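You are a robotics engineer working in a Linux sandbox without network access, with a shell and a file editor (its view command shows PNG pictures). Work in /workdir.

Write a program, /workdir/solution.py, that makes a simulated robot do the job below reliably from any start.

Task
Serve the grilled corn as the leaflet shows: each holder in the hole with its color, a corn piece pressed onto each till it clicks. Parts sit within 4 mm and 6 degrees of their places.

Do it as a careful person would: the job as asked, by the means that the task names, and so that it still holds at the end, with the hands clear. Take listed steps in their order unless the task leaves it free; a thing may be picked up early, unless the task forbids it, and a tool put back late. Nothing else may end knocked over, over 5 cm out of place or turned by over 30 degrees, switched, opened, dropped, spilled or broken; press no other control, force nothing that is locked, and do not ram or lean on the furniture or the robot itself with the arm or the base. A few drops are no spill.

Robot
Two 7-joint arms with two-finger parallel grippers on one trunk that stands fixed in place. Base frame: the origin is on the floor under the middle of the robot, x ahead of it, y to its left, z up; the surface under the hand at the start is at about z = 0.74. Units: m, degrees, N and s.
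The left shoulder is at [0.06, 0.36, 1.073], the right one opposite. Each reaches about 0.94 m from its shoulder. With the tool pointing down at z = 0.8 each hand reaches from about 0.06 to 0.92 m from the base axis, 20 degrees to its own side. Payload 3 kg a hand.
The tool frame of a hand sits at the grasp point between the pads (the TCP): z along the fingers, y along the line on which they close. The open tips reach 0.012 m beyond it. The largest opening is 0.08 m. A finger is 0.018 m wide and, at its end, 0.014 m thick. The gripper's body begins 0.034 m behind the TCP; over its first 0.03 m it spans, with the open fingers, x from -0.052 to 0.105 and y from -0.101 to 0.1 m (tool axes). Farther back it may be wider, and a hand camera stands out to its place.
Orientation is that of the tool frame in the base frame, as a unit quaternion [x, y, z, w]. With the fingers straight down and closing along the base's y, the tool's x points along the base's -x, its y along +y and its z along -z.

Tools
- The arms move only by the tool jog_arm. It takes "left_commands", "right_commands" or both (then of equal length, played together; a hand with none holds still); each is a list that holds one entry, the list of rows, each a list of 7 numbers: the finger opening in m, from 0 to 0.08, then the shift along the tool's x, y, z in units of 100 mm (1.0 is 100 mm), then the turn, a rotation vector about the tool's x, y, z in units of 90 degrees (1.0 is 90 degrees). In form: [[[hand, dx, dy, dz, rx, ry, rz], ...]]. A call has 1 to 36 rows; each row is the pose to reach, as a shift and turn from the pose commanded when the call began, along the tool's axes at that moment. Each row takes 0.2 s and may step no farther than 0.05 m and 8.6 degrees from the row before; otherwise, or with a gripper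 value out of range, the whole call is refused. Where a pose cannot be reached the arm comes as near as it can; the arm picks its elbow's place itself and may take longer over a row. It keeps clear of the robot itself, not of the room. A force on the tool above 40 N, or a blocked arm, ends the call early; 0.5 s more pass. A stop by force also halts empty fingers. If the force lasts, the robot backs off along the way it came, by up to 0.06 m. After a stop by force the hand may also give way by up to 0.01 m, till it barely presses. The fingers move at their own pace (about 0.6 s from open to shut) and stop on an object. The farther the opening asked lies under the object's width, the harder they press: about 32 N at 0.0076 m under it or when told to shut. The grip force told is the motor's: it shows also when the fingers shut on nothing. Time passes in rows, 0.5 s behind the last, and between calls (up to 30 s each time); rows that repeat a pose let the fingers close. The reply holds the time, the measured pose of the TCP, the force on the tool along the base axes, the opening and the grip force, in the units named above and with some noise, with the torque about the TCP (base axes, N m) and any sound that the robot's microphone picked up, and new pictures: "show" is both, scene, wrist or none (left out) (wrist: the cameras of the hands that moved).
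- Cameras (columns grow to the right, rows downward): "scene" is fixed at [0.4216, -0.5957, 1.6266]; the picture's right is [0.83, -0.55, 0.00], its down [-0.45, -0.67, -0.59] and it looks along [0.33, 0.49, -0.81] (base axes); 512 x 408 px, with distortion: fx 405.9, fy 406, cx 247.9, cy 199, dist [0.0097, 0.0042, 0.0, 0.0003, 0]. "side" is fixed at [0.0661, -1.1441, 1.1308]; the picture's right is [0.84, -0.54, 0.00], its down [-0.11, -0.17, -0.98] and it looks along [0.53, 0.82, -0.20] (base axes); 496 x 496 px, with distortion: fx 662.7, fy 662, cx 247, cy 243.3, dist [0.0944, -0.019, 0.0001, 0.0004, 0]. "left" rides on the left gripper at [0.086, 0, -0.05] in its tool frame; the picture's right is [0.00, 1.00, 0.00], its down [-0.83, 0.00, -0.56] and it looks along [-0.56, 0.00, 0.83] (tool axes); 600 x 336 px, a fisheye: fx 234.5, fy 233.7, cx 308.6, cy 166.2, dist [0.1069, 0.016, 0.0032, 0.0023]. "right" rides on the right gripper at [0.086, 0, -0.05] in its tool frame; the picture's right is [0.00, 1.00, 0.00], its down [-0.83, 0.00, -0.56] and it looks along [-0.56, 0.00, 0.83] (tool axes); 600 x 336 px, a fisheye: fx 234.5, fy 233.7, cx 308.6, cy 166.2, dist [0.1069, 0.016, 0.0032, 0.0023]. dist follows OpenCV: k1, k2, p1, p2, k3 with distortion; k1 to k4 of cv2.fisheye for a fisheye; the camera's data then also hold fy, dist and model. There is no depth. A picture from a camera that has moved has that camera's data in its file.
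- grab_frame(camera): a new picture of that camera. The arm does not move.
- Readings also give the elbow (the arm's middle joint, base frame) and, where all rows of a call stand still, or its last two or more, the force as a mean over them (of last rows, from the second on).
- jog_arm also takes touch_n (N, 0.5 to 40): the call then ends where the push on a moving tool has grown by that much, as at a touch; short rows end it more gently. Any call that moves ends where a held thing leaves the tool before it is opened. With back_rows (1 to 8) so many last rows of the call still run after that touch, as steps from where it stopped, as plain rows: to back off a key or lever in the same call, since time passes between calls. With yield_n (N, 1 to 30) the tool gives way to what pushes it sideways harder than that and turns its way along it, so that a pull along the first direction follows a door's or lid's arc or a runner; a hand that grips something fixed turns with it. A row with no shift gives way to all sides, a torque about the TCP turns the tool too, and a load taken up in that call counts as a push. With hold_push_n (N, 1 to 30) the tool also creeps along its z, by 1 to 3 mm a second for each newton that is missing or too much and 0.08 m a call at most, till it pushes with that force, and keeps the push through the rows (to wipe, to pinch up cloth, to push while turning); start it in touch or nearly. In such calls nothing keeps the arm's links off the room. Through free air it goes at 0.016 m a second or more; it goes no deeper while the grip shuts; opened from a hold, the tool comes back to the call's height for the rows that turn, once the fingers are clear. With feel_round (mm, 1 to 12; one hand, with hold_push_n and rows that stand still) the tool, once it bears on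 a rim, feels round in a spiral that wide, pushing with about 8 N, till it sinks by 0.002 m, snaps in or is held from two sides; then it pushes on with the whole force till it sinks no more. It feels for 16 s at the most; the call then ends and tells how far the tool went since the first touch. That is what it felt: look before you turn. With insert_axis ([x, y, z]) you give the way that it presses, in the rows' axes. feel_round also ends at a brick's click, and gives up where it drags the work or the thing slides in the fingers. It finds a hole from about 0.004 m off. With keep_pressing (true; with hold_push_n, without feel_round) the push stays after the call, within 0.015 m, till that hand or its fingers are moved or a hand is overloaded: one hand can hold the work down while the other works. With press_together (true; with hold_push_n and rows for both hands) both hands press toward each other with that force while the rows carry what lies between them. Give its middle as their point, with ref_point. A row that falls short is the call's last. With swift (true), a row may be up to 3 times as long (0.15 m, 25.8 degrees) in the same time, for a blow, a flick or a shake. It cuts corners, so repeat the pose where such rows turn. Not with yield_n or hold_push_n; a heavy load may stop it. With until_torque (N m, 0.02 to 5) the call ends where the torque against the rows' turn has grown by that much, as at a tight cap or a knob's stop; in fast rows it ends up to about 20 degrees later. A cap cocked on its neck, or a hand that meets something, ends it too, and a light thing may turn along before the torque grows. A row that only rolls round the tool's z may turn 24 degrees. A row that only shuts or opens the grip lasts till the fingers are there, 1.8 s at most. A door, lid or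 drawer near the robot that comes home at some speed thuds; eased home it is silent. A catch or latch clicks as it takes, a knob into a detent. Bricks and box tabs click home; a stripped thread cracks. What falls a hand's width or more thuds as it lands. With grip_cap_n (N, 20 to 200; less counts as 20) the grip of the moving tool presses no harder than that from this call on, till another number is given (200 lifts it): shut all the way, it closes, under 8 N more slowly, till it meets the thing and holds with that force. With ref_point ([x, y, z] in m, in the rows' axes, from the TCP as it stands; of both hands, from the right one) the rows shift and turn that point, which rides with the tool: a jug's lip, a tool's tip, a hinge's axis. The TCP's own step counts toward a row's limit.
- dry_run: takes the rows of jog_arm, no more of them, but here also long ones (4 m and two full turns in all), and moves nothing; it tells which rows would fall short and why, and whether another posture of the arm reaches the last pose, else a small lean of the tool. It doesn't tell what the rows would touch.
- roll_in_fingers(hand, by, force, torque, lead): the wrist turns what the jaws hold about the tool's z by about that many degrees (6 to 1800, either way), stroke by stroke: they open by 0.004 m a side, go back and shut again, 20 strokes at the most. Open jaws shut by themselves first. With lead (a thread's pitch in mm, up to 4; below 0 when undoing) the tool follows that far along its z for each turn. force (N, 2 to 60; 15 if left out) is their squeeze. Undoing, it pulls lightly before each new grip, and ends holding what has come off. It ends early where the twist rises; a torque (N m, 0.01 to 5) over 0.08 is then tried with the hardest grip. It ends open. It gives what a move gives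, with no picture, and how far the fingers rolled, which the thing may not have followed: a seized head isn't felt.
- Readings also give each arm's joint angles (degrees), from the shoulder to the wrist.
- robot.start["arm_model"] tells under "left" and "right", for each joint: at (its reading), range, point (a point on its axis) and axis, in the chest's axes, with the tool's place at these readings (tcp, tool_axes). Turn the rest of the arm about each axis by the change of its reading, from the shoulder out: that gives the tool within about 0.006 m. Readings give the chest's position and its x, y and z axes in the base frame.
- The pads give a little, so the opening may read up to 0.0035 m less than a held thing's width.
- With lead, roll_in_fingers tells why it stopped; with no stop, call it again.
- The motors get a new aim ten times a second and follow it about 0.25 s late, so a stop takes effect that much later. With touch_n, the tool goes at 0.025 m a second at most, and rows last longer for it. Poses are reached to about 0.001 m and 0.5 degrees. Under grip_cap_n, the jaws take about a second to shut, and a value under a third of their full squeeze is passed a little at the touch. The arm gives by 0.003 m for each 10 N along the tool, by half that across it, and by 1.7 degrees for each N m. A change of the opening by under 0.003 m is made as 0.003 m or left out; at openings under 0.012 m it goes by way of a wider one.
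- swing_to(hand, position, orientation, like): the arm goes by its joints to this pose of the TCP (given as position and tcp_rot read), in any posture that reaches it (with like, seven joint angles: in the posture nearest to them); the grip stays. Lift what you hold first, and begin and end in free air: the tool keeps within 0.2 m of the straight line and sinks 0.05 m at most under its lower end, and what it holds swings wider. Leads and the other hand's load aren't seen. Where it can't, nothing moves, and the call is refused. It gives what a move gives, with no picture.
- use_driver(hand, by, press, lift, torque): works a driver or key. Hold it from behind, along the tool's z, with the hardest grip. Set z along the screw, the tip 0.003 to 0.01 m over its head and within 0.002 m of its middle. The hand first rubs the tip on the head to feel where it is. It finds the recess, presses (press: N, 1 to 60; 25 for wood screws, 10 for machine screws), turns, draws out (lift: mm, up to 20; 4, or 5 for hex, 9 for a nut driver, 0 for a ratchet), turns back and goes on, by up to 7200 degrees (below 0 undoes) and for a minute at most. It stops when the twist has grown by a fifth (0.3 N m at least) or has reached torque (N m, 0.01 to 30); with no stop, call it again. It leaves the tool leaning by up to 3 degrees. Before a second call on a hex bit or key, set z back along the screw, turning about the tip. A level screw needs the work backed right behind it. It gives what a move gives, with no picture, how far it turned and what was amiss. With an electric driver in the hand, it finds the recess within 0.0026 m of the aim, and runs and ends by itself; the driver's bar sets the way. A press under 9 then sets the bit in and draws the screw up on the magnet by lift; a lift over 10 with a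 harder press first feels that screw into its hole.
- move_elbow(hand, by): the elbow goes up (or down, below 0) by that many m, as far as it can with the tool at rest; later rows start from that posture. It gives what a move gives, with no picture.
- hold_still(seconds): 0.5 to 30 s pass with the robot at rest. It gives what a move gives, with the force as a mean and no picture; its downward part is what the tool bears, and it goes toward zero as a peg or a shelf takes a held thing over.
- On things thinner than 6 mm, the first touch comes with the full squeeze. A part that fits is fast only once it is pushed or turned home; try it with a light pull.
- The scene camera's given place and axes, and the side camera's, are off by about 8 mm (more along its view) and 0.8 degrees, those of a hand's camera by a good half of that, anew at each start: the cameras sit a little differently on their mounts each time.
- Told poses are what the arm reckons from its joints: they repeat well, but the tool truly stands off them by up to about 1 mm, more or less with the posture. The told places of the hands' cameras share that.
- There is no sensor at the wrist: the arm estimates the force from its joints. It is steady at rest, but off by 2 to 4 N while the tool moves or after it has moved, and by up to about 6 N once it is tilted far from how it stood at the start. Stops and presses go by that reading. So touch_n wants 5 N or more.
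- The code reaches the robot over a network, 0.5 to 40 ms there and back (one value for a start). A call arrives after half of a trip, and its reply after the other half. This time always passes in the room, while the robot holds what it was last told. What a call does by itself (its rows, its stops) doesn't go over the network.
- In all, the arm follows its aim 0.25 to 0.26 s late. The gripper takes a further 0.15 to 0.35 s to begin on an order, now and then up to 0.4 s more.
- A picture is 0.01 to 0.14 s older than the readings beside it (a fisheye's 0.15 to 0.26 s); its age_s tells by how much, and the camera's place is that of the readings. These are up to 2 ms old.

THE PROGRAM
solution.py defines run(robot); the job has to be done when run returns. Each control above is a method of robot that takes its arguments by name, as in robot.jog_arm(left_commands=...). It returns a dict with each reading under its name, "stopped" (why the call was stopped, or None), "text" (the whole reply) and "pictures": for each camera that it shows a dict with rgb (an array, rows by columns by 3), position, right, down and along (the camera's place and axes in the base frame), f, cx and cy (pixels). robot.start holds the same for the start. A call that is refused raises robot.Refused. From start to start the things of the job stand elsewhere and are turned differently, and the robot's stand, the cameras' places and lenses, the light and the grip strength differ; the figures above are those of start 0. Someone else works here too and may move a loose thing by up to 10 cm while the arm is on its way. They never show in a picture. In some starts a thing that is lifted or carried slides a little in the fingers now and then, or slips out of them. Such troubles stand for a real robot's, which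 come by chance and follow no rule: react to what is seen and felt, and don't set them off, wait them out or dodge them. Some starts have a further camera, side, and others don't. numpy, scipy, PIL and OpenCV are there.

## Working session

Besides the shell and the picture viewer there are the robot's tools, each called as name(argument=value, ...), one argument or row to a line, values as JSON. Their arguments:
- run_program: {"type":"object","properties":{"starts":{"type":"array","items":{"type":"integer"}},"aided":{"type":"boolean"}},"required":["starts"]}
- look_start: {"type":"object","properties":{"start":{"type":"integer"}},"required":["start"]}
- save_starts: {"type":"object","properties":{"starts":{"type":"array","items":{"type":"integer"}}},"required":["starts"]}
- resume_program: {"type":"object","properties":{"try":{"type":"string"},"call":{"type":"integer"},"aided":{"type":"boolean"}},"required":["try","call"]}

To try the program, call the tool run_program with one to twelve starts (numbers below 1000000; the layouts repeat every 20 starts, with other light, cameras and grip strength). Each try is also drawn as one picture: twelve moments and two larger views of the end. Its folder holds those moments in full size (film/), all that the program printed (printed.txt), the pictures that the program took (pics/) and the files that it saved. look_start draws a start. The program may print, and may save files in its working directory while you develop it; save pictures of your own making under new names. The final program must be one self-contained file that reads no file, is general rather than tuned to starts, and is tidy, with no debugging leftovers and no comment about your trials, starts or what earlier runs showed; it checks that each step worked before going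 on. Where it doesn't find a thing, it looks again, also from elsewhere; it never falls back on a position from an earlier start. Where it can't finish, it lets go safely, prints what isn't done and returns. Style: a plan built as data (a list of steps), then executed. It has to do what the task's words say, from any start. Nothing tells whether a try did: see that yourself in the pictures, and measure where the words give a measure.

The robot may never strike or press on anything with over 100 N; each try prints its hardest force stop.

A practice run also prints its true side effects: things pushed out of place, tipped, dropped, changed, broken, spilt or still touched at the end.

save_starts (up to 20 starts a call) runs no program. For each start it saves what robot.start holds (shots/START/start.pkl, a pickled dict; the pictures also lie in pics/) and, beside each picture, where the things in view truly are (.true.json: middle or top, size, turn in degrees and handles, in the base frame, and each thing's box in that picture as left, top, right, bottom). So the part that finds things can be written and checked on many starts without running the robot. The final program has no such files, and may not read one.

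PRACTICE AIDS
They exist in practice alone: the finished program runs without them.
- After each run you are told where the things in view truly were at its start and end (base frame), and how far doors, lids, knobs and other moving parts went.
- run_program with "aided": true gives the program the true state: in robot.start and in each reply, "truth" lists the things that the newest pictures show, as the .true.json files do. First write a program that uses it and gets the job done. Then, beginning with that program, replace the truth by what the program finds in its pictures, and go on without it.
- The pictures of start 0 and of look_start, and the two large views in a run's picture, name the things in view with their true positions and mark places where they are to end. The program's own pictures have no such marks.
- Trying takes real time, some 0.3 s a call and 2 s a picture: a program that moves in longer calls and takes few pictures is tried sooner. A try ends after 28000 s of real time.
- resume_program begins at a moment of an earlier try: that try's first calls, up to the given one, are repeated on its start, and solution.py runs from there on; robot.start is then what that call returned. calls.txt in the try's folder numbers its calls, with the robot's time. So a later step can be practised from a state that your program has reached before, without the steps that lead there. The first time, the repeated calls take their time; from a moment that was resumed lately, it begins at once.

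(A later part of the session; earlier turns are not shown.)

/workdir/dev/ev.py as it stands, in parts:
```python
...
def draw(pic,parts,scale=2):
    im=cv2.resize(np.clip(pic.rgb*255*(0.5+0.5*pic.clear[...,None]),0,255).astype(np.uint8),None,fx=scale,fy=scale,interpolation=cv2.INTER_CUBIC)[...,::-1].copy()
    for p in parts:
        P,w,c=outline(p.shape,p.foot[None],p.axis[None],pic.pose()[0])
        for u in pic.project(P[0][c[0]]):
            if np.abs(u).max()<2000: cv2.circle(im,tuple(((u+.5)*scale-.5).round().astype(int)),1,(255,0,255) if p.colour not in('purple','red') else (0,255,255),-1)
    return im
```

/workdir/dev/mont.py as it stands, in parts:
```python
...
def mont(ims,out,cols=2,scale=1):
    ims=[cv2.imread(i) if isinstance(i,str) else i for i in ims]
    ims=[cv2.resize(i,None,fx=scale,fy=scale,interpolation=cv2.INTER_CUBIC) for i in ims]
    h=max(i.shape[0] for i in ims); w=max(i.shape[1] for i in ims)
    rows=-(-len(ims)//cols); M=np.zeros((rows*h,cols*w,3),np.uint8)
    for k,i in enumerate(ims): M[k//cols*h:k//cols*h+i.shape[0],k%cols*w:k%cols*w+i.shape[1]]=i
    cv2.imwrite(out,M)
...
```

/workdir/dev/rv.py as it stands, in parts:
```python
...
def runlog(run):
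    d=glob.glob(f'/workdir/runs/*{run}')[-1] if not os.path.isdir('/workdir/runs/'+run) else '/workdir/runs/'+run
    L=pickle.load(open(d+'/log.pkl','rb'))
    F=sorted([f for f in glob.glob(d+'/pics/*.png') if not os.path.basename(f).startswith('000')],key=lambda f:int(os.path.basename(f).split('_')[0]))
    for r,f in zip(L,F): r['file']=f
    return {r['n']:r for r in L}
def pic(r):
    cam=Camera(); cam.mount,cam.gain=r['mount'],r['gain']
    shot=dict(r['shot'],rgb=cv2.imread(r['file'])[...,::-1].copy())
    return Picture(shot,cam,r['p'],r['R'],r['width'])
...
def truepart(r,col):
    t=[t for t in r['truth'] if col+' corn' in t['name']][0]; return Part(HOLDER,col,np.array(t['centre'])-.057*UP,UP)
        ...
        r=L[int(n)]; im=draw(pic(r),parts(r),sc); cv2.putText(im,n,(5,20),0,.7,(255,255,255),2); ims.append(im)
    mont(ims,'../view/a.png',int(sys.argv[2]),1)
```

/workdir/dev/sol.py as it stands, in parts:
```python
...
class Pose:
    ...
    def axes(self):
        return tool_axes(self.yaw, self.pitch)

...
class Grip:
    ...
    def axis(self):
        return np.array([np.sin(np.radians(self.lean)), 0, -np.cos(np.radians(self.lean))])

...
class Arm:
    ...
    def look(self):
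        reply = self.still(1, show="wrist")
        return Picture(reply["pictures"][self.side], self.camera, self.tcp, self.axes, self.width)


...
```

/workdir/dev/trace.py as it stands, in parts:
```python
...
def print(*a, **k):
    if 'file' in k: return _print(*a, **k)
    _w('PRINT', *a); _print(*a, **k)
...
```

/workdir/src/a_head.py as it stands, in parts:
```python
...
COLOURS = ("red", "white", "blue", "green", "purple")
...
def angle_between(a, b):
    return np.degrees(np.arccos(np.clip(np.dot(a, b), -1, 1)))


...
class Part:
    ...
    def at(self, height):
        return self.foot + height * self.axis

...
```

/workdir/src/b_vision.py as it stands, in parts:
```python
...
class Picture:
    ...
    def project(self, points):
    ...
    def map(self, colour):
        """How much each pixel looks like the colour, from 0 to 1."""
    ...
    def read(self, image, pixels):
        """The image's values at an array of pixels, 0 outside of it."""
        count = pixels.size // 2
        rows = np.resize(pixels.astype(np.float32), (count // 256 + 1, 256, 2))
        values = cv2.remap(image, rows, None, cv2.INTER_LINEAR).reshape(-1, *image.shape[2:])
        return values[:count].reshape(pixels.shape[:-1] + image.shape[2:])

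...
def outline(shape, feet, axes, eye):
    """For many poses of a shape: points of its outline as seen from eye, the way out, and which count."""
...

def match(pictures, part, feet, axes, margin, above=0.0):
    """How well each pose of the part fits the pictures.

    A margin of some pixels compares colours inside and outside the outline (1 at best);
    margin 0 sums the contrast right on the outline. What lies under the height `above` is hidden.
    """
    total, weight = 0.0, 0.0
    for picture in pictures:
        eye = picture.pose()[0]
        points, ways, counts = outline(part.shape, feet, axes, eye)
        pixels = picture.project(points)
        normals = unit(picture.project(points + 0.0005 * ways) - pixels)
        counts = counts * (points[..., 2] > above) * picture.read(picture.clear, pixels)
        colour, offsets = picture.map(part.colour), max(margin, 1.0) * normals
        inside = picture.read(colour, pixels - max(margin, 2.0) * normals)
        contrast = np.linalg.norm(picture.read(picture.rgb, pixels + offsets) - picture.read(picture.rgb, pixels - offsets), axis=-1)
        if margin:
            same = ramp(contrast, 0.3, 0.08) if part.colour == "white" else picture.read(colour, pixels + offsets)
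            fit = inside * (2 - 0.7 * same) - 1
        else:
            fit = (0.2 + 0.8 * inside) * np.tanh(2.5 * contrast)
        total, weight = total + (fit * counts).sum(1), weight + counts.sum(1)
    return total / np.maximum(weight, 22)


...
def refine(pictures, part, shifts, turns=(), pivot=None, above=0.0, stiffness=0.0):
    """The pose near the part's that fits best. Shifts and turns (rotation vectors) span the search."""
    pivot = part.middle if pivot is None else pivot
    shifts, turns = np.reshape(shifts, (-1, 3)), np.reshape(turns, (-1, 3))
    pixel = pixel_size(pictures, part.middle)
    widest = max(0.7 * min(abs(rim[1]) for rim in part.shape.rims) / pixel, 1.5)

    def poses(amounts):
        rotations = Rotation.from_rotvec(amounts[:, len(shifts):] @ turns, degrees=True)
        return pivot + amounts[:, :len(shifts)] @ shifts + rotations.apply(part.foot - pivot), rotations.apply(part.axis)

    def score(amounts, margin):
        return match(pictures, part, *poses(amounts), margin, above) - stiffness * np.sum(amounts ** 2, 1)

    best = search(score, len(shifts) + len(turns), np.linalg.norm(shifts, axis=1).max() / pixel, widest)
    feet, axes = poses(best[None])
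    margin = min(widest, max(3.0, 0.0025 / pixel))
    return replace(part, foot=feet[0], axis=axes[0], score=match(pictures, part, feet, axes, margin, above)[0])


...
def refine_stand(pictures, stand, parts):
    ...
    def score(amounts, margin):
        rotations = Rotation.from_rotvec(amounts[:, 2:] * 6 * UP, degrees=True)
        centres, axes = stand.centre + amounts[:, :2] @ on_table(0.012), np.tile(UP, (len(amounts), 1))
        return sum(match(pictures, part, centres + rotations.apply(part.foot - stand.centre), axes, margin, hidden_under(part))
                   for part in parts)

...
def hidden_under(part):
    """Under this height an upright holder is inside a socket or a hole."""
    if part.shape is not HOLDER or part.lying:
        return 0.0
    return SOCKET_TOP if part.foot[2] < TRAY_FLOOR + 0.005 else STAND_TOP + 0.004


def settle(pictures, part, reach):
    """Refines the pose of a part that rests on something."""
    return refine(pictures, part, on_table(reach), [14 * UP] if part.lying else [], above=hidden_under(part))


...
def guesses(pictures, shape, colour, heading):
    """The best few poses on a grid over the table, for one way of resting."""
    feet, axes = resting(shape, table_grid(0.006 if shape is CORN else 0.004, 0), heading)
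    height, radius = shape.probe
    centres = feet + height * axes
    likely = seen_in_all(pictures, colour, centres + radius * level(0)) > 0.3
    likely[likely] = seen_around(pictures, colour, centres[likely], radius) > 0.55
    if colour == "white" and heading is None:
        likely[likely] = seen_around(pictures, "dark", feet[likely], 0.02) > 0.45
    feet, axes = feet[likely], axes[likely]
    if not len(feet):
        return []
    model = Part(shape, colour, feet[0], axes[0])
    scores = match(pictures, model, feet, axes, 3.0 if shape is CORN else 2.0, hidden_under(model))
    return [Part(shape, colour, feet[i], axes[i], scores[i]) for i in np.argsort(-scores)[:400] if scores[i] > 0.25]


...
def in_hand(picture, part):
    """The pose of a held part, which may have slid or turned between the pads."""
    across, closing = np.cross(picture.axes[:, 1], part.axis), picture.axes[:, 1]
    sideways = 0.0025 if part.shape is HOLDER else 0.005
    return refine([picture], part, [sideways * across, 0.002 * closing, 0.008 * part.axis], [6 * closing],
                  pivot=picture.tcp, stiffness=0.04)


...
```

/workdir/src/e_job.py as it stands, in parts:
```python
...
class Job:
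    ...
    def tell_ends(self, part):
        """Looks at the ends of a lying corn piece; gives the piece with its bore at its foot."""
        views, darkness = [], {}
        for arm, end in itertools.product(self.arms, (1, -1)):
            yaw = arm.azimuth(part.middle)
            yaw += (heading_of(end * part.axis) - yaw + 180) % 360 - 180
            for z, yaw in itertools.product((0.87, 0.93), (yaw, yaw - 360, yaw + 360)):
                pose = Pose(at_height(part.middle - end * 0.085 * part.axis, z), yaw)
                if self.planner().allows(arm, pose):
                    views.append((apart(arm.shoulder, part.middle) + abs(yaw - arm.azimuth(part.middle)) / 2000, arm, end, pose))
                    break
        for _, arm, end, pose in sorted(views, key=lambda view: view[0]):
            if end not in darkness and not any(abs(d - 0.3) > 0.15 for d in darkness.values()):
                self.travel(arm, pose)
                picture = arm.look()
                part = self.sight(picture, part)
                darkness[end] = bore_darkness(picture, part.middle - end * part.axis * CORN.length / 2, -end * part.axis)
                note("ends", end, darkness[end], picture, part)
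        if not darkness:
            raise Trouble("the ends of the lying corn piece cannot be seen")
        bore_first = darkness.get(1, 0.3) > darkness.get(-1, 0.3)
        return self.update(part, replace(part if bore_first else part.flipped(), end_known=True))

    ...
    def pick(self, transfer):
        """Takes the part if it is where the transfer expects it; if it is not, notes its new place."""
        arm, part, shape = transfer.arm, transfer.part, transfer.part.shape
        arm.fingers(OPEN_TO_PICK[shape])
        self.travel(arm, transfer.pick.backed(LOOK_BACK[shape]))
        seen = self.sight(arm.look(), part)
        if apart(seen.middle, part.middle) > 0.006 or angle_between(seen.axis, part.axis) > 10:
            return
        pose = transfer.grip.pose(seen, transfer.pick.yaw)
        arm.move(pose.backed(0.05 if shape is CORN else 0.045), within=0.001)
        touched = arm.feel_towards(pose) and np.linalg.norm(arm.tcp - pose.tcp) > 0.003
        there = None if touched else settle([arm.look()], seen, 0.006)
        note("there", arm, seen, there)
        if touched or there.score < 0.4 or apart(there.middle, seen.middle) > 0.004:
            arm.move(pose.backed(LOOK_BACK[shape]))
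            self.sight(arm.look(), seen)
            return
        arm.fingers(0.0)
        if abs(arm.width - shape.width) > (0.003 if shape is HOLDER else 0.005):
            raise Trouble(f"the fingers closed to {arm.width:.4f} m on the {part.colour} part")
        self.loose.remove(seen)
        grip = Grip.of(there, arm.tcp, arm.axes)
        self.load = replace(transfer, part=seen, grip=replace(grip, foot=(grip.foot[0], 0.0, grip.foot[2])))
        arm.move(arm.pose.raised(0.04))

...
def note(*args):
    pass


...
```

```bash
cd /workdir/src; python3 - <<'E'
s=open('b_vision.py').read()
s=s.replace('''def match(pictures, part, feet, axes, margin, above=0.0):
    """How well each pose of the part fits the pictures.

    A margin of some pixels compares colours inside and outside the outline (1 at best);
    margin 0 sums the contrast right on the outline. What lies under the height `above` is hidden.
    """
''','''def match(pictures, part, feet, axes, margin, above=0.0):
    """For each pose of the part: how well its outline's points fit (1 each at best), and how many are in view.

    A margin of some pixels compares the colours inside and outside the outline; margin 0 rates
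    the contrast right on it. What lies under the height `above` is hidden.
    """
''')
s=s.replace('''    return total / np.maximum(weight, 22)
''','''    return total, weight


def rating(pictures, part, feet, axes, margin, above=0.0):
    """The mean fit of the outline; poses that are hardly in view rate low."""
    total, weight = match(pictures, part, feet, axes, margin, above)
    return total / np.maximum(weight, 22)
''')
s=s.replace("return match(pictures, part, *poses(amounts), margin, above) - stiffness * np.sum(amounts ** 2, 1)","return match(pictures, part, *poses(amounts), margin, above)[0] - stiffness * np.sum(amounts ** 2, 1)")
s=s.replace("score=match(pictures, part, feet, axes, margin, above)[0])","score=rating(pictures, part, feet, axes, margin, above)[0])")
s=s.replace("margin, hidden_under(part))\n                   for part in parts)","margin, hidden_under(part))[0]\n                   for part in parts)")
s=s.replace("scores = match(pictures, model,","scores = rating(pictures, model,").replace("stiffness=0.04","stiffness=1.5")
open('b_vision.py','w').write(s)
s=open('e_job.py').read()
s=s.replace('''        there = None if touched else settle([arm.look()], seen, 0.006)
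        note("there", arm, seen, there)''','''        picture = arm.look()
        there = None if touched else settle([picture], seen, 0.006)
        note("there", picture, seen, there)''')
open('e_job.py','w').write(s)
E
cd ../dev; python3 - <<'E'
from rv import *
L=runlog('009_start16')
for tag in ('held',):
    for col in COLOURS:
        R=[r for r in L.values() if r['notes'] and r['notes'][0][0]==tag and r['notes'][0][1][-1][2]==col][:2]
        for r in R:
            t=truepart(r,col); p=pic(r); tt=[x for x in r['truth'] if col+' corn' in x['name']][0]
            t.axis=-p.axes[:,2]; t.foot=np.array(tt['centre'])-.057*t.axis
            for d in ([.001,0,0],[-.0015,0,0],[0,0,.004],[0,0,.008]):
                f=in_hand(p,replace(t,foot=t.foot+d))
                print(tag,col,d,(f.foot-t.foot)*1000,'%.1f %.2f'%(angle_between(f.axis,t.axis),f.score),tt['tilt'])
for n in (44,137):
    r=L[n]; col='purple' if n==44 else 'green'; t=truepart(r,col); f=settle([pic(r)],t,.006); print((f.foot-t.foot)*1000,f.score)
E
```

```text
held red [0.001, 0, 0] [ 5.83 -5.25 -2.71] 3.4 0.91 0
held red [-0.0015, 0, 0] [ 5.09 -4.73 -1.17] 3.8 0.91 0
held red [0, 0, 0.004] [ 5.03 -4.67 -1.46] 3.5 0.92 0
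held red [0, 0, 0.008] [ 4.68 -4.44 -0.69] 3.8 0.92 0
held red [0.001, 0, 0] [ 8.84 -8.32 -4.8 ] 7.2 0.90 5
held red [-0.0015, 0, 0] [ 8.24 -7.99 -2.9 ] 7.9 0.90 5
held red [0, 0, 0.004] [ 7.61 -7.38 -2.64] 7.2 0.91 5
held red [0, 0, 0.008] [ 7.2  -7.09 -1.83] 7.2 0.91 5
held white [0.001, 0, 0] [ 0.24 -0.22 -0.85] 0.2 0.85 0
held white [-0.0015, 0, 0] [-0.27  0.16  0.29] 0.3 0.85 0
held white [0, 0, 0.004] [-0.33  0.2   0.33] 0.1 0.85 0
held white [0, 0, 0.008] [-0.43  0.32  0.5 ] 0.1 0.85 0
held purple [0.001, 0, 0] [ 6.04 -2.88 -2.49] 3.4 0.94 0
held purple [-0.0015, 0, 0] [ 5.21 -2.56 -1.24] 3.5 0.94 0
held purple [0, 0, 0.004] [ 5.67 -2.73 -1.7 ] 3.6 0.94 0
held purple [0, 0, 0.008] [ 5.17 -2.55 -0.67] 3.8 0.94 0
[ 0.12 -0.38  0.  ] 0.45504877
[-0.41 -0.06  0.  ] 0.40810987
```

```bash
cd /workdir/dev; python3 - <<'E'
from rv import *
L=runlog('009_start16'); ims=[]
R=[r for r in L.values() if r['notes'] and r['notes'][0][0]=='held' and r['notes'][0][1][-1][2]=='red'][0]
for r,col in((L[124],'purple'),(R,'red')):
    t=truepart(r,col); p=pic(r); f=in_hand(p,t); ims.append(draw(p,[f],3)[250:900,780:1080])
    for m in (0,1.5,3): print([match([p],x,x.foot[None],x.axis[None],m) for x in(t,f)])
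r=L[44]; p=pic(r); t=truepart(r,'purple'); ims.append(draw(p,[t],3)[250:900,780:1080]); ims.append(cv2.resize((np.repeat(p.map('purple')[...,None],3,2)*255).astype(np.uint8),None,fx=3,fy=3)[250:900,780:1080])
mont(ims,'../view/a.png',4,1)
E
```

```text
[(array([19.52], dtype=float32), array([42.12], dtype=float32)), (array([22.67], dtype=float32), array([42.], dtype=float32))]
[(array([12.26], dtype=float32), array([42.12], dtype=float32)), (array([29.02], dtype=float32), array([42.], dtype=float32))]
[(array([34.01], dtype=float32), array([42.12], dtype=float32)), (array([36.53], dtype=float32), array([42.], dtype=float32))]
[(array([12.99], dtype=float32), array([42.], dtype=float32)), (array([17.27], dtype=float32), array([42.06], dtype=float32))]
[(array([2.51], dtype=float32), array([42.], dtype=float32)), (array([26.17], dtype=float32), array([42.06], dtype=float32))]
[(array([21.57], dtype=float32), array([42.], dtype=float32)), (array([35.24], dtype=float32), array([42.06], dtype=float32))]
```

View /workdir/view/a.png

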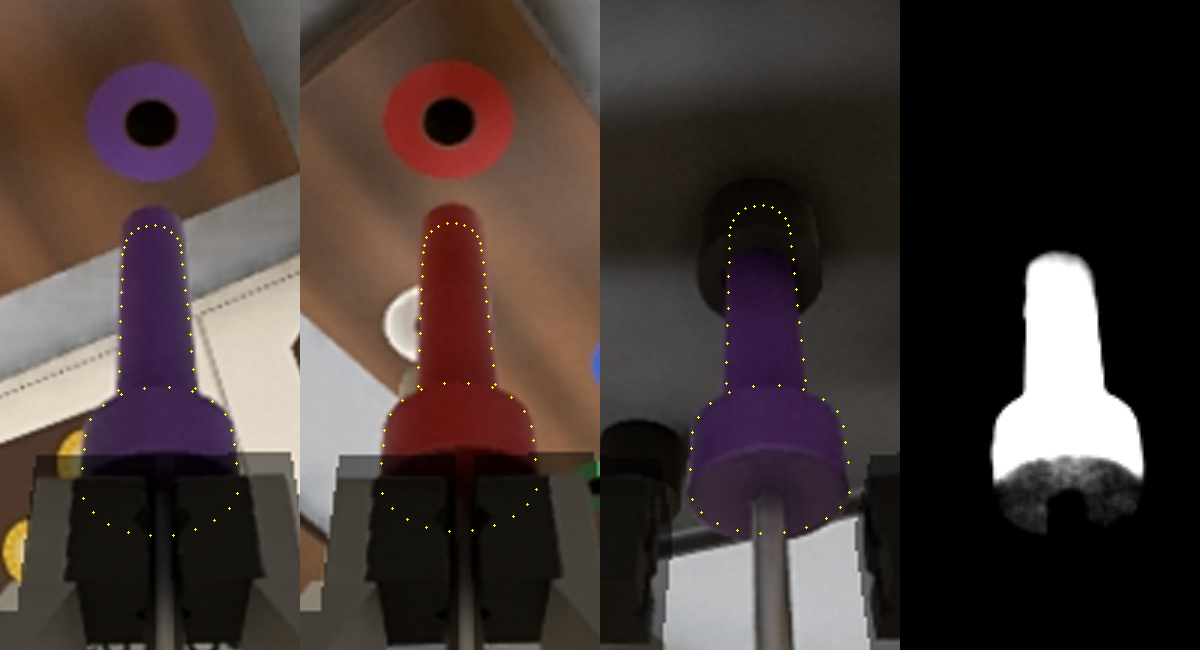

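```bash
cd /workdir/dev; python3 - <<'E'
from rv import *
L=runlog('009_start16')
def first(col): return [r for r in L.values() if r['notes'] and r['notes'][0][0]=='held' and r['notes'][0][1][-1][2]==col][0]
hs=np.arange(-.002,.07,.003)
print('h   ',' '.join('%4.0f'%(h*1000) for h in hs))
for col in('purple','red','white'):
    r=first(col); p=pic(r); t=truepart(r,col); side=p.axes[:,1]
    u=np.arange(0,.015,.00005); out=[]
    for h in hs:
        e=[]
        for sg in(1,-1):
            rgb=p.read(cv2.GaussianBlur(p.rgb,(0,0),.5),p.project(t.at(h)+sg*u[:,None]*side))
            g=np.linalg.norm(rgb[20:]-rgb[:-20],axis=-1)**2; g[:50]=0; k=g.argmax(); w=g[max(k-16,0):k+17]; e.append((u[10:-10][max(k-16,0):k+17]*w).sum()/w.sum())
        out.append(np.mean(e)*1000)
    print(col[:4],' '.join('%4.1f'%x for x in out))
p=pic(L[44]); hsv=cv2.cvtColor(p.rgb,cv2.COLOR_RGB2HSV); print(hsv[243:256:3,300].round(2),hsv[200,308])
p=pic(L[137]); hsv=cv2.cvtColor(p.rgb,cv2.COLOR_RGB2HSV); print(hsv[243:256:3,300].round(2),hsv[200,308])
E
```

```text
h      -2    1    4    7   10   13   16   19   22   25   28   31   34   37   40   43   46   49   52   55   58   61   64   67   70
purp  6.8  6.8  6.9  6.8  6.8  6.7  6.8  6.9  6.7  6.7  6.9  6.9  6.8  6.8  6.9  6.9  6.8  7.0  7.2 10.2 12.0 12.1 12.1 12.0 13.2
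red  5.7  6.3  6.2  6.7  6.6  6.4  6.5  6.5  6.4  6.5  6.6  9.5  9.6  9.5  9.2  6.5  6.3 10.2  9.2  9.8 11.3 11.8 11.8 11.8 11.7
whit  9.4  8.8  8.0  7.2  6.8  6.9  6.9  7.0  6.8  6.9  7.0  7.0  7.6  8.3  9.1  9.9  6.8  6.8  7.2 10.3 11.6 12.0 12.0 12.1 13.3
[[297.     0.32   0.22]
 [296.76   0.29   0.22]
 [301.67   0.27   0.22]
 [301.62   0.3    0.21]
 [306.18   0.28   0.23]] [277.12   0.63   0.28]
[[92.5   0.51  0.19]
 [87.66  0.48  0.19]
 [90.96  0.5   0.21]
 [92.54  0.5   0.2 ]
 [92.46  0.47  0.23]] [120.44   0.68   0.23]
```

```bash
cd /workdir; ls; ls dev src runs; wc -l src/*; cat src/a_head.py
```

```text
__pycache__
dev
pics
runs
shots
solution.py
src
start0
view
dev:
aided1.py
base.py
build.sh
cal.pkl
cam.py
ev.py
lay.py
logs.py
m1.py
m2.py
m3.py
m4.py
mont.py
rv.py
sol.py
summ.py
t1.py
t2.py
t3.py
t4.py
t5.py
trace.py

runs:
002_start1
003_start0
004_start0
005_start0
006_start0
007_start21
007_start22
007_start23
007_start26
007_start27
007_start28
007_start29
007_start30
007_start31
007_start32
007_start34
007_start35
008_start1
008_start13
008_start16
008_start18
008_start2
008_start4
008_start5
008_start9
009_start16

src:
a_head.py
b_vision.py
c_arm.py
d_plan.py
e_job.py
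  165 src/a_head.py
  361 src/b_vision.py
  168 src/c_arm.py
  117 src/d_plan.py
  405 src/e_job.py
 1216 total
"""Serve grilled corn: each holder in the hole of its colour, then a corn piece clicked onto each.

The hand cameras find everything. They are first calibrated on the coloured rings of the stand.
Lengths are in m and angles in degrees, in the robot's base frame unless a name says otherwise.
"""
import itertools
from dataclasses import dataclass, replace

import cv2
import numpy as np
from scipy.optimize import least_squares, linear_sum_assignment
from scipy.spatial.transform import Rotation

UP = np.array([0.0, 0.0, 1.0])
TABLE = 0.74
TRAY_FLOOR, TRAY_RIM, SOCKET_TOP = TABLE + 0.004, TABLE + 0.011, TABLE + 0.024
STAND_LENGTH, STAND_WIDTH, STAND_TOP = 0.31, 0.12, TABLE + 0.047
HOLES = np.array([[-0.12, 0.025, 0], [-0.06, -0.025, 0], [0, 0.025, 0], [0.06, -0.025, 0], [0.12, 0.025, 0]])
HOLE_DEPTH = 0.032
HEAD_TOP = 0.074    # where a corn piece sits on a holder, over the holder's bottom end
COLOURS = ("red", "white", "blue", "green", "purple")
WORK_AREA = ((0.33, 0.92), (-0.72, 0.72))


class Trouble(Exception):
    """Something did not go as expected; the step may be tried again."""


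# ---------------------------------------------------------------- geometry

def unit(v):
    return v / (np.linalg.norm(v, axis=-1, keepdims=True) + 1e-12)


def dot(a, b):
    return np.sum(a * b, axis=-1, keepdims=True)


def turn(axis, degrees):
    return cv2.Rodrigues(np.radians(degrees) * np.array(axis, float))[0]


def level(heading):
    """Horizontal unit vector(s) of a heading."""
    a = np.radians(heading)
    return np.stack([np.cos(a), np.sin(a), np.zeros_like(a)], -1)


def heading_of(v):
    return np.degrees(np.arctan2(v[1], v[0]))


def angle_between(a, b):
    return np.degrees(np.arccos(np.clip(np.dot(a, b), -1, 1)))


def at_height(point, z):
    return np.array([point[0], point[1], z])


def apart(a, b):
    """Horizontal distance."""
    return float(np.hypot(a[0] - b[0], a[1] - b[1]))


def tool_axes(yaw, pitch=0.0):
    """Fingers down; at yaw 0 the camera is on the robot's side; a positive pitch raises the camera."""
    return turn(UP, yaw) @ np.diag([-1.0, 1.0, -1.0]) @ turn([0, 1, 0], pitch)


@dataclass(frozen=True)
class Shape:
    """A turned body. Heights count along its axis from the bottom end."""
    rims: tuple       # (height, radius, +1 / -1 for a face that looks up / down, 0 for a flat ring)
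    sides: tuple      # (height, radius) where the flanks are looked for
    solid: tuple      # (height, radius) of balls that fill the body
    probe: tuple      # (height, radius) of a place that is sure to show the body's colour
    length: float
    width: float      # what the fingers read when they hold it


RING = Shape(rims=((0, 0.019, 0), (0, -0.0075, 0)), sides=(), solid=(), probe=(0, 0.013), length=0, width=0)
HOLDER = Shape(rims=((0.0015, 0.0066, -1), (0.062, 0.012, -1), (0.072, 0.012, 1)),
               sides=tuple((h, 0.0068) for h in np.linspace(0.004, 0.05, 10)) + ((0.065, 0.012), (0.069, 0.012)),
               solid=((0.007, 0.008), (0.022, 0.008), (0.037, 0.008), (0.052, 0.008), (0.066, 0.013),
                      (0.082, 0.004), (0.092, 0.004), (0.102, 0.004), (0.111, 0.003)),
               probe=(0.066, 0.006), length=0.114, width=0.0044)
CORN = Shape(rims=((0, 0.023, -1), (0.072, 0.023, 1)),
             sides=tuple((h, 0.0235) for h in np.linspace(0.005, 0.067, 8)),
             solid=((0.016, 0.026), (0.036, 0.026), (0.052, 0.027)),
             probe=(0.036, 0.016), length=0.072, width=0.047)


@dataclass(eq=False)
class Part:
    shape: Shape
    colour: str
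    foot: np.ndarray      # middle of the bottom end
    axis: np.ndarray      # from the bottom end to the top
    score: float = 0.0    # how well it matched the pictures, 1 at best
    end_known: bool = False    # for lying corn: whether it was seen which end has the bore

    def at(self, height):
        return self.foot + height * self.axis

    @property
    def middle(self):
        return self.at(self.shape.length / 2)

    @property
    def lying(self):
        return abs(self.axis[2]) < 0.7

    def flipped(self):
        return replace(self, foot=self.at(self.shape.length), axis=-self.axis)

    def balls(self):
        return np.array([[*self.at(h), r] for h, r in self.shape.solid])


@dataclass
class Stand:
    centre: np.ndarray    # middle of the top face
    yaw: float
    colours: tuple = ()

    def place(self, points):
        return self.centre + points @ turn(UP, self.yaw).T

    def hole(self, colour):
        return self.place(HOLES[self.colours.index(colour)])

    def ring(self, colour):
        return Part(RING, colour, self.hole(colour), UP)

    def seat(self, shape, hole, colour):
        """A holder in the hole of one colour, or a corn piece on that holder."""
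        return Part(shape, colour, self.hole(hole) + UP * (HEAD_TOP * (shape is CORN) - HOLE_DEPTH), UP)

    def balls(self):
        x, y = np.meshgrid(np.linspace(-1, 1, 17) * (STAND_LENGTH / 2 - 0.007), np.linspace(-1, 1, 7) * (STAND_WIDTH / 2 - 0.007))
        return np.insert(self.place(np.stack([x.ravel(), y.ravel(), np.full(x.size, -0.011)], -1)), 3, 0.012, axis=1)


def hand_boxes(opening):
    """The hand as boxes (low corner, high corner) in the tool frame; the first four are the fingers."""
    w = opening / 2
    return np.array([[[-0.009, w, -0.012], [0.009, w + 0.014, 0.012]],
                     [[-0.009, -w - 0.014, -0.012], [0.009, -w, 0.012]],
                     [[-0.011, w, -0.034], [0.011, w + 0.027, -0.012]],
                     [[-0.011, -w - 0.027, -0.034], [0.011, -w, -0.012]],
                     [[-0.022, -0.102, -0.06], [0.022, 0.102, -0.034]],
                     [[-0.03, -0.104, -0.11], [0.03, 0.104, -0.06]],
                     [[-0.054, -0.025, -0.085], [-0.02, 0.025, -0.044]],
                     [[0.074, -0.015, -0.085], [0.112, 0.015, -0.048]],
                     [[0.03, -0.015, -0.1], [0.08, 0.015, -0.068]],
                     [[-0.046, -0.095, -0.15], [0.046, 0.095, -0.11]],
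                     [[-0.06, -0.06, -0.29], [0.06, 0.06, -0.15]]])


def box_corners(boxes):
    pick = np.array(list(itertools.product((0, 1), repeat=3)))
    return boxes[:, pick, np.arange(3)]
```

```bash
cd /workdir; cat src/b_vision.py
```

```text
# ---------------------------------------------------------------- pictures

HUES = {"red": (358, 9, 0.50), "corn": (47, 10, 0.50), "green": (135, 35, 0.25),
        "blue": (219, 17, 0.35), "purple": (275, 28, 0.25), "wood": (17, 8, 0.20)}


def ramp(x, low, high):
    return np.clip((x - low) / (high - low), 0, 1)


class Camera:
    """What is learnt about a hand camera: its colour cast, and how it truly sits on its mount."""

    def __init__(self):
        self.gain = None
        self.mount = np.zeros(6)    # shift (m) and turn (rad) in the camera's own axes

    def balance(self, rgb):
        """Scales the colours so that the grey table looks grey."""
        rgb = rgb.astype(np.float32) / 255
        if self.gain is None:
            hsv = cv2.cvtColor(rgb, cv2.COLOR_RGB2HSV)
            self.gain = 0.65 / np.median(rgb[(hsv[..., 1] < 0.2) & (hsv[..., 2] > 0.3)], axis=0)
        return rgb * self.gain


class Picture:
    def __init__(self, shot, camera, tcp, axes, opening):
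        self.shot, self.camera, self.tcp, self.axes, self.opening = shot, camera, tcp, axes, opening
        self.rgb = camera.balance(shot["rgb"])
        self.maps = {}
        self.clear = self.unhidden()

    def pose(self):
        told = np.array([self.shot[k] for k in ("right", "down", "along")])
        mount = self.camera.mount
        return self.shot["position"] + mount[:3] @ told, cv2.Rodrigues(mount[3:])[0] @ told

    def project(self, points):
        position, axes = self.pose()
        local = (points - position) @ axes.T
        radius = np.hypot(local[..., 0], local[..., 1]) + 1e-9
        angle = np.arctan2(radius, local[..., 2])
        bent = angle * np.polyval([*self.shot["dist"][3::-1], 1.0], angle * angle)
        scale = (bent / radius)[..., None] * [self.shot["f"], self.shot["fy"]]
        return local[..., :2] * scale + [self.shot["cx"], self.shot["cy"]]

    def unhidden(self):
        """1 where the picture shows the room, 0 outside the lens and on the hand's own fingers."""
        mask = np.zeros(self.rgb.shape[:2], np.uint8)
        cv2.circle(mask, (round(self.shot["cx"]), round(self.shot["cy"])), round(1.2 * self.shot["f"]), 1, -1)
        for corners in box_corners(hand_boxes(self.opening)[:4]):
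            pixels = self.project(self.tcp + corners @ self.axes.T)
            cv2.fillConvexPoly(mask, cv2.convexHull(pixels.round().astype(np.int32)), 0)
        mask[-25:] = 0
        return cv2.erode(mask, np.ones((5, 5)), borderValue=0).astype(np.float32)

    def hide(self, part):
        """Leaves the part, which stands in front of other things, out of later matches."""
        for ball in part.balls():
            points = ball[:3] + ball[3] * np.concatenate([level(np.arange(0, 360, 30)), [UP, -UP]])
            cv2.fillConvexPoly(self.clear, cv2.convexHull(self.project(points).round().astype(np.int32)), 0)

    def map(self, colour):
        """How much each pixel looks like the colour, from 0 to 1."""
        if colour not in self.maps:
            hue, saturation, value = cv2.split(cv2.cvtColor(cv2.GaussianBlur(self.rgb, (0, 0), 0.6), cv2.COLOR_RGB2HSV))
            if colour == "white":
                found = ramp(saturation, 0.42, 0.30) * ramp(value, 0.28, 0.42) * (1 - self.map("wood"))
            elif colour == "table":
                found = ramp(saturation, 0.40, 0.28) * ramp(value, 0.26, 0.34) * ramp(value, 0.95, 0.85)
            elif colour == "dark":
                found = ramp(value, 0.36, 0.24) * ramp(saturation * value, 0.12, 0.07)
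            else:
                centre, spread, least = HUES[colour]
                found = (ramp(np.abs((hue - centre + 180) % 360 - 180), spread + 6, spread)
                         * ramp(saturation, least, least + 0.15) * ramp(saturation * value, 0.04, 0.09))
            self.maps[colour] = found.astype(np.float32)
        return self.maps[colour]

    def read(self, image, pixels):
        """The image's values at an array of pixels, 0 outside of it."""
        count = pixels.size // 2
        rows = np.resize(pixels.astype(np.float32), (count // 256 + 1, 256, 2))
        values = cv2.remap(image, rows, None, cv2.INTER_LINEAR).reshape(-1, *image.shape[2:])
        return values[:count].reshape(pixels.shape[:-1] + image.shape[2:])

    def seen(self, colour, points):
        """The colour's map at an array of points, and whether they are in view."""
        pixels = self.project(points)
        return self.read(self.map(colour), pixels), self.read(self.clear, pixels)


def table_grid(step, z, area=WORK_AREA):
    x, y = np.meshgrid(np.arange(*area[0], step), np.arange(*area[1], step))
    return np.stack([x, y, np.full_like(x, z)], -1)


def seen_in_all(pictures, colour, points):
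    """The colour's map at the points, as a mean over the pictures that show them."""
    found, shown = np.array([picture.seen(colour, points) for picture in pictures]).swapaxes(0, 1)
    return (found * shown).sum(0) / (shown.sum(0) + 0.05)


def seen_around(pictures, colour, centres, radius):
    return seen_in_all(pictures, colour, centres[:, None] + radius * level(np.arange(0, 360, 45))).mean(1)


# ---------------------------------------------------------------- matching outlines

def outline(shape, feet, axes, eye):
    """For many poses of a shape: points of its outline as seen from eye, the way out, and which count."""
    feet, axes = feet[:, None], axes[:, None]
    towards = eye - feet
    front = towards - dot(towards, axes) * axes
    reach = np.linalg.norm(front, axis=-1, keepdims=True) + 1e-9
    front = front / reach
    side = np.cross(axes, front)
    around = (np.arange(20)[:, None] + 0.5) * np.pi / 10
    radial = np.cos(around) * front + np.sin(around) * side
    points, ways, counts = [], [], []
    for height, radius, face in shape.rims:
        points.append(feet + height * axes + radius * radial)
        across, along = dot(eye - points[-1], radial), dot(eye - points[-1], axes)
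        ways.append(np.sign(along) * unit(along * radial - across * axes))
        counts.append(across * along * face <= 0)
    if shape.sides:
        height, radius = np.array(shape.sides).T[..., None]
        sine = np.minimum(radius / reach, 1)
        for sign in (-1, 1):
            ways.append(sine * front + sign * np.sqrt(1 - sine ** 2) * side)
            points.append(feet + height * axes + radius * ways[-1])
            counts.append(sine < 1)
    return np.concatenate(points, 1), np.concatenate(ways, 1), np.concatenate(counts, 1)[..., 0]


def match(pictures, part, feet, axes, margin, above=0.0):
    """For each pose of the part: how well its outline's points fit (1 each at best), and how many are in view.

    A margin of some pixels compares the colours inside and outside the outline; margin 0 rates
    the contrast right on it. What lies under the height `above` is hidden.
    """
    total, weight = 0.0, 0.0
    for picture in pictures:
        eye = picture.pose()[0]
        points, ways, counts = outline(part.shape, feet, axes, eye)
        pixels = picture.project(points)
        normals = unit(picture.project(points + 0.0005 * ways) - pixels)
        counts = counts * (points[..., 2] > above) * picture.read(picture.clear, pixels)
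        colour, offsets = picture.map(part.colour), max(margin, 1.0) * normals
        inside = picture.read(colour, pixels - max(margin, 2.0) * normals)
        contrast = np.linalg.norm(picture.read(picture.rgb, pixels + offsets) - picture.read(picture.rgb, pixels - offsets), axis=-1)
        if margin:
            same = ramp(contrast, 0.3, 0.08) if part.colour == "white" else picture.read(colour, pixels + offsets)
            fit = inside * (2 - 0.7 * same) - 1
        else:
            fit = (0.2 + 0.8 * inside) * np.tanh(2.5 * contrast)
        total, weight = total + (fit * counts).sum(1), weight + counts.sum(1)
    return total, weight


def rating(pictures, part, feet, axes, margin, above=0.0):
    """The mean fit of the outline; poses that are hardly in view rate low."""
    total, weight = match(pictures, part, feet, axes, margin, above)
    return total / np.maximum(weight, 22)


def pixel_size(pictures, point):
    return min(np.linalg.norm(picture.pose()[0] - point) / picture.shot["f"] for picture in pictures)


def search(score, count, span, widest):
    """Coarse-to-fine search over `count` amounts from -1 to 1, where 1 is `span` pixels."""
    steps = {2: 9, 3: 7}.get(count, 5)
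    grid = np.array(list(itertools.product(np.linspace(-1, 1, steps), repeat=count)))
    best, scale = np.zeros(count), 1.0
    while scale * span > 0.15:
        margin = 0 if scale * span < 2.5 else np.clip(scale * span / 3, 1.5, widest)
        amounts = best + scale * grid
        best, scale = amounts[score(amounts, margin).argmax()], scale * (0.4 if steps > 5 else 0.55)
    return best


def refine(pictures, part, shifts, turns=(), pivot=None, above=0.0, stiffness=0.0):
    """The pose near the part's that fits best. Shifts and turns (rotation vectors) span the search."""
    pivot = part.middle if pivot is None else pivot
    shifts, turns = np.reshape(shifts, (-1, 3)), np.reshape(turns, (-1, 3))
    pixel = pixel_size(pictures, part.middle)
    widest = max(0.7 * min(abs(rim[1]) for rim in part.shape.rims) / pixel, 1.5)

    def poses(amounts):
        rotations = Rotation.from_rotvec(amounts[:, len(shifts):] @ turns, degrees=True)
        return pivot + amounts[:, :len(shifts)] @ shifts + rotations.apply(part.foot - pivot), rotations.apply(part.axis)

    def score(amounts, margin):
        return match(pictures, part, *poses(amounts), margin, above)[0] - stiffness * np.sum(amounts ** 2, 1)

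    best = search(score, len(shifts) + len(turns), np.linalg.norm(shifts, axis=1).max() / pixel, widest)
    feet, axes = poses(best[None])
    margin = min(widest, max(3.0, 0.0025 / pixel))
    return replace(part, foot=feet[0], axis=axes[0], score=rating(pictures, part, feet, axes, margin, above)[0])


def on_table(reach):
    return reach * np.eye(3)[:2]


# ---------------------------------------------------------------- the stand

def locate_stand(pictures):
    """The pose at which a wooden top with five coloured rings fits best."""
    step, half = 0.006, 31
    grid = table_grid(step, STAND_TOP, ((0.2, 1.05), (-0.7, 0.7)))
    wood = seen_in_all(pictures, "wood", grid)
    paint = np.max([seen_in_all(pictures, colour, grid) for colour in COLOURS], axis=0)
    offsets = table_grid(1, 0, ((-half, half + 1),) * 2) * step
    best = (-np.inf, None)
    for yaw in range(0, 360, 5):
        local = offsets @ turn(UP, yaw)
        beyond = np.maximum(np.abs(local[..., 0]) - STAND_LENGTH / 2, np.abs(local[..., 1]) - STAND_WIDTH / 2)
        from_hole = np.linalg.norm(local[:, :, None] - HOLES, axis=-1).min(-1)
        rings, top, border = (from_hole > 0.007) & (from_hole < 0.019), (beyond < 0) & (from_hole > 0.023), abs(beyond - 0.014) < 0.01
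        rings, top, border = (mask.astype(np.float32) / mask.sum() for mask in (rings, top, border))
        scores = (cv2.filter2D(wood, -1, top - rings - 0.5 * border, borderType=cv2.BORDER_CONSTANT)
                  + cv2.filter2D(paint, -1, rings - top, borderType=cv2.BORDER_CONSTANT))
        if scores.max() > best[0]:
            best = (scores.max(), Stand(grid.reshape(-1, 3)[scores.argmax()], yaw))
    return best


def refine_stand(pictures, stand, parts):
    """The stand's pose near the given one at which the parts that go with it fit best."""
    def score(amounts, margin):
        rotations = Rotation.from_rotvec(amounts[:, 2:] * 6 * UP, degrees=True)
        centres, axes = stand.centre + amounts[:, :2] @ on_table(0.012), np.tile(UP, (len(amounts), 1))
        return sum(match(pictures, part, centres + rotations.apply(part.foot - stand.centre), axes, margin, hidden_under(part))[0]
                   for part in parts)

    best = search(score, 3, 0.012 / pixel_size(pictures, stand.centre), 3.0)
    return replace(stand, centre=stand.centre + best[:2] @ on_table(0.012), yaw=stand.yaw + 6 * best[2])


def ring_colours(pictures, stand):
    """The colour of each hole's ring."""
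    shares = np.array([seen_around(pictures, colour, stand.place(HOLES), 0.013) for colour in COLOURS]).T
    return tuple(COLOURS[i] for i in linear_sum_assignment(-shares)[1])


def sight_rings(picture, stand, reach):
    """The rings that are plain to see near their expected places, as (hole's number, ring)."""
    rings = [refine([picture], stand.ring(colour), on_table(reach)) for colour in stand.colours]
    return [(i, ring) for i, ring in enumerate(rings) if ring.score > 0.7
            and picture.seen("wood", ring.foot + 0.02 * level(np.arange(0, 360, 30))[None])[1].min() > 0.9]


def calibrate(camera, pictures, stand):
    """Fits the camera's mount and the stand's pose to several views; also gives the misfit in pixels."""
    sightings = []

    def misfit(x):
        camera.mount = x[:6]
        holes = Stand(x[6:9], x[9]).place(HOLES)
        errors = [(picture.project(holes[numbers]) - pixels).ravel() for picture, numbers, pixels in sightings]
        return np.concatenate([*errors, x[:3] / 0.02, x[3:6] / 0.025, [(x[8] - STAND_TOP) / 0.001]])

    for reach in (0.016, 0.005):
        sightings.clear()
        for picture in pictures:
            rings = sight_rings(picture, stand, reach)
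            if rings:
                sightings.append((picture, [i for i, _ in rings], picture.project(np.array([r.foot for _, r in rings]))))
        if sum(len(numbers) for _, numbers, _ in sightings) < 12:
            return stand, np.inf
        fit = least_squares(misfit, [*camera.mount, *stand.centre, stand.yaw], loss="soft_l1", f_scale=0.5,
                            x_scale=[0.001] * 9 + [0.1])
        camera.mount, stand = fit.x[:6], replace(stand, centre=fit.x[6:9], yaw=fit.x[9])
    return stand, np.percentile(np.abs(fit.fun[:-7]), 85)


# ---------------------------------------------------------------- holders and corn

def resting(shape, spots, heading=None):
    """Feet and axes of a shape that stands, or lies along a heading, with its middle over the spots."""
    spots = np.array(spots, float)
    if heading is None:
        spots[..., 2] = TRAY_FLOOR if shape is HOLDER else TABLE + 0.002
        return spots, np.broadcast_to(UP, spots.shape)
    axis = level(heading) if shape is CORN else unit(level(heading) + 0.08 * UP)
    spots[..., 2] = TABLE + (0.0255 if shape is CORN else 0.0135)
    return spots - axis * shape.length / 2, np.broadcast_to(axis, spots.shape)


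def hidden_under(part):
    """Under this height an upright holder is inside a socket or a hole."""
    if part.shape is not HOLDER or part.lying:
        return 0.0
    return SOCKET_TOP if part.foot[2] < TRAY_FLOOR + 0.005 else STAND_TOP + 0.004


def settle(pictures, part, reach):
    """Refines the pose of a part that rests on something."""
    return refine(pictures, part, on_table(reach), [14 * UP] if part.lying else [], above=hidden_under(part))


def overlap(a, b):
    first, second = a.balls(), b.balls()
    distances = np.linalg.norm(first[:, None, :3] - second[:, :3], axis=-1)
    return np.any(distances < 0.72 * (first[:, 3:] + second[:, 3]))


def guesses(pictures, shape, colour, heading):
    """The best few poses on a grid over the table, for one way of resting."""
    feet, axes = resting(shape, table_grid(0.006 if shape is CORN else 0.004, 0), heading)
    height, radius = shape.probe
    centres = feet + height * axes
    likely = seen_in_all(pictures, colour, centres + radius * level(0)) > 0.3
    likely[likely] = seen_around(pictures, colour, centres[likely], radius) > 0.55
    if colour == "white" and heading is None:
        likely[likely] = seen_around(pictures, "dark", feet[likely], 0.02) > 0.45
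    feet, axes = feet[likely], axes[likely]
    if not len(feet):
        return []
    model = Part(shape, colour, feet[0], axes[0])
    scores = rating(pictures, model, feet, axes, 3.0 if shape is CORN else 2.0, hidden_under(model))
    return [Part(shape, colour, feet[i], axes[i], scores[i]) for i in np.argsort(-scores)[:400] if scores[i] > 0.25]


def find_parts(pictures, shape, colour, most, lying=True):
    """Parts of one colour anywhere on the table, best first. A lying corn piece may be end for end."""
    headings = [None, *(range(0, 180 if shape is CORN else 360, 15) if lying else ())]
    left = sorted((g for h in headings for g in guesses(pictures, shape, colour, h)), key=lambda g: -g.score)
    tried = []
    while left and len(tried) < 2 * most + 2:
        guess = left[0]
        tried.append(settle(pictures, guess, 0.008))
        left = [g for g in left if g.lying != guess.lying or apart(g.middle, guess.middle) > 0.028]
    found = []
    for part in sorted(tried, key=lambda p: -p.score):
        if part.score > 0.45 and not any(overlap(part, other) for other in found):
            found.append(part)
    return found[:most]


def in_hand(picture, part):
    """The pose of a held part, which may have slid or turned between the pads."""
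    across, closing = np.cross(picture.axes[:, 1], part.axis), picture.axes[:, 1]
    sideways = 0.0025 if part.shape is HOLDER else 0.005
    return refine([picture], part, [sideways * across, 0.002 * closing, 0.008 * part.axis], [6 * closing],
                  pivot=picture.tcp, stiffness=1.5)


def bore_darkness(picture, centre, normal):
    """How much darker the middle of a corn piece's end face is than the core around it."""
    across = unit(np.cross(normal, picture.pose()[0] - centre))
    a, b = np.meshgrid(*[np.arange(-0.012, 0.0121, 0.001)] * 2)
    points = centre + a[..., None] * across + b[..., None] * np.cross(normal, across)
    light = cv2.GaussianBlur(picture.read(picture.rgb, picture.project(points)).mean(-1), (0, 0), 1.2)
    radius = np.hypot(a, b)
    return 1 - light[radius < 0.005].min() / np.median(light[abs(radius - 0.009) < 0.002])
```

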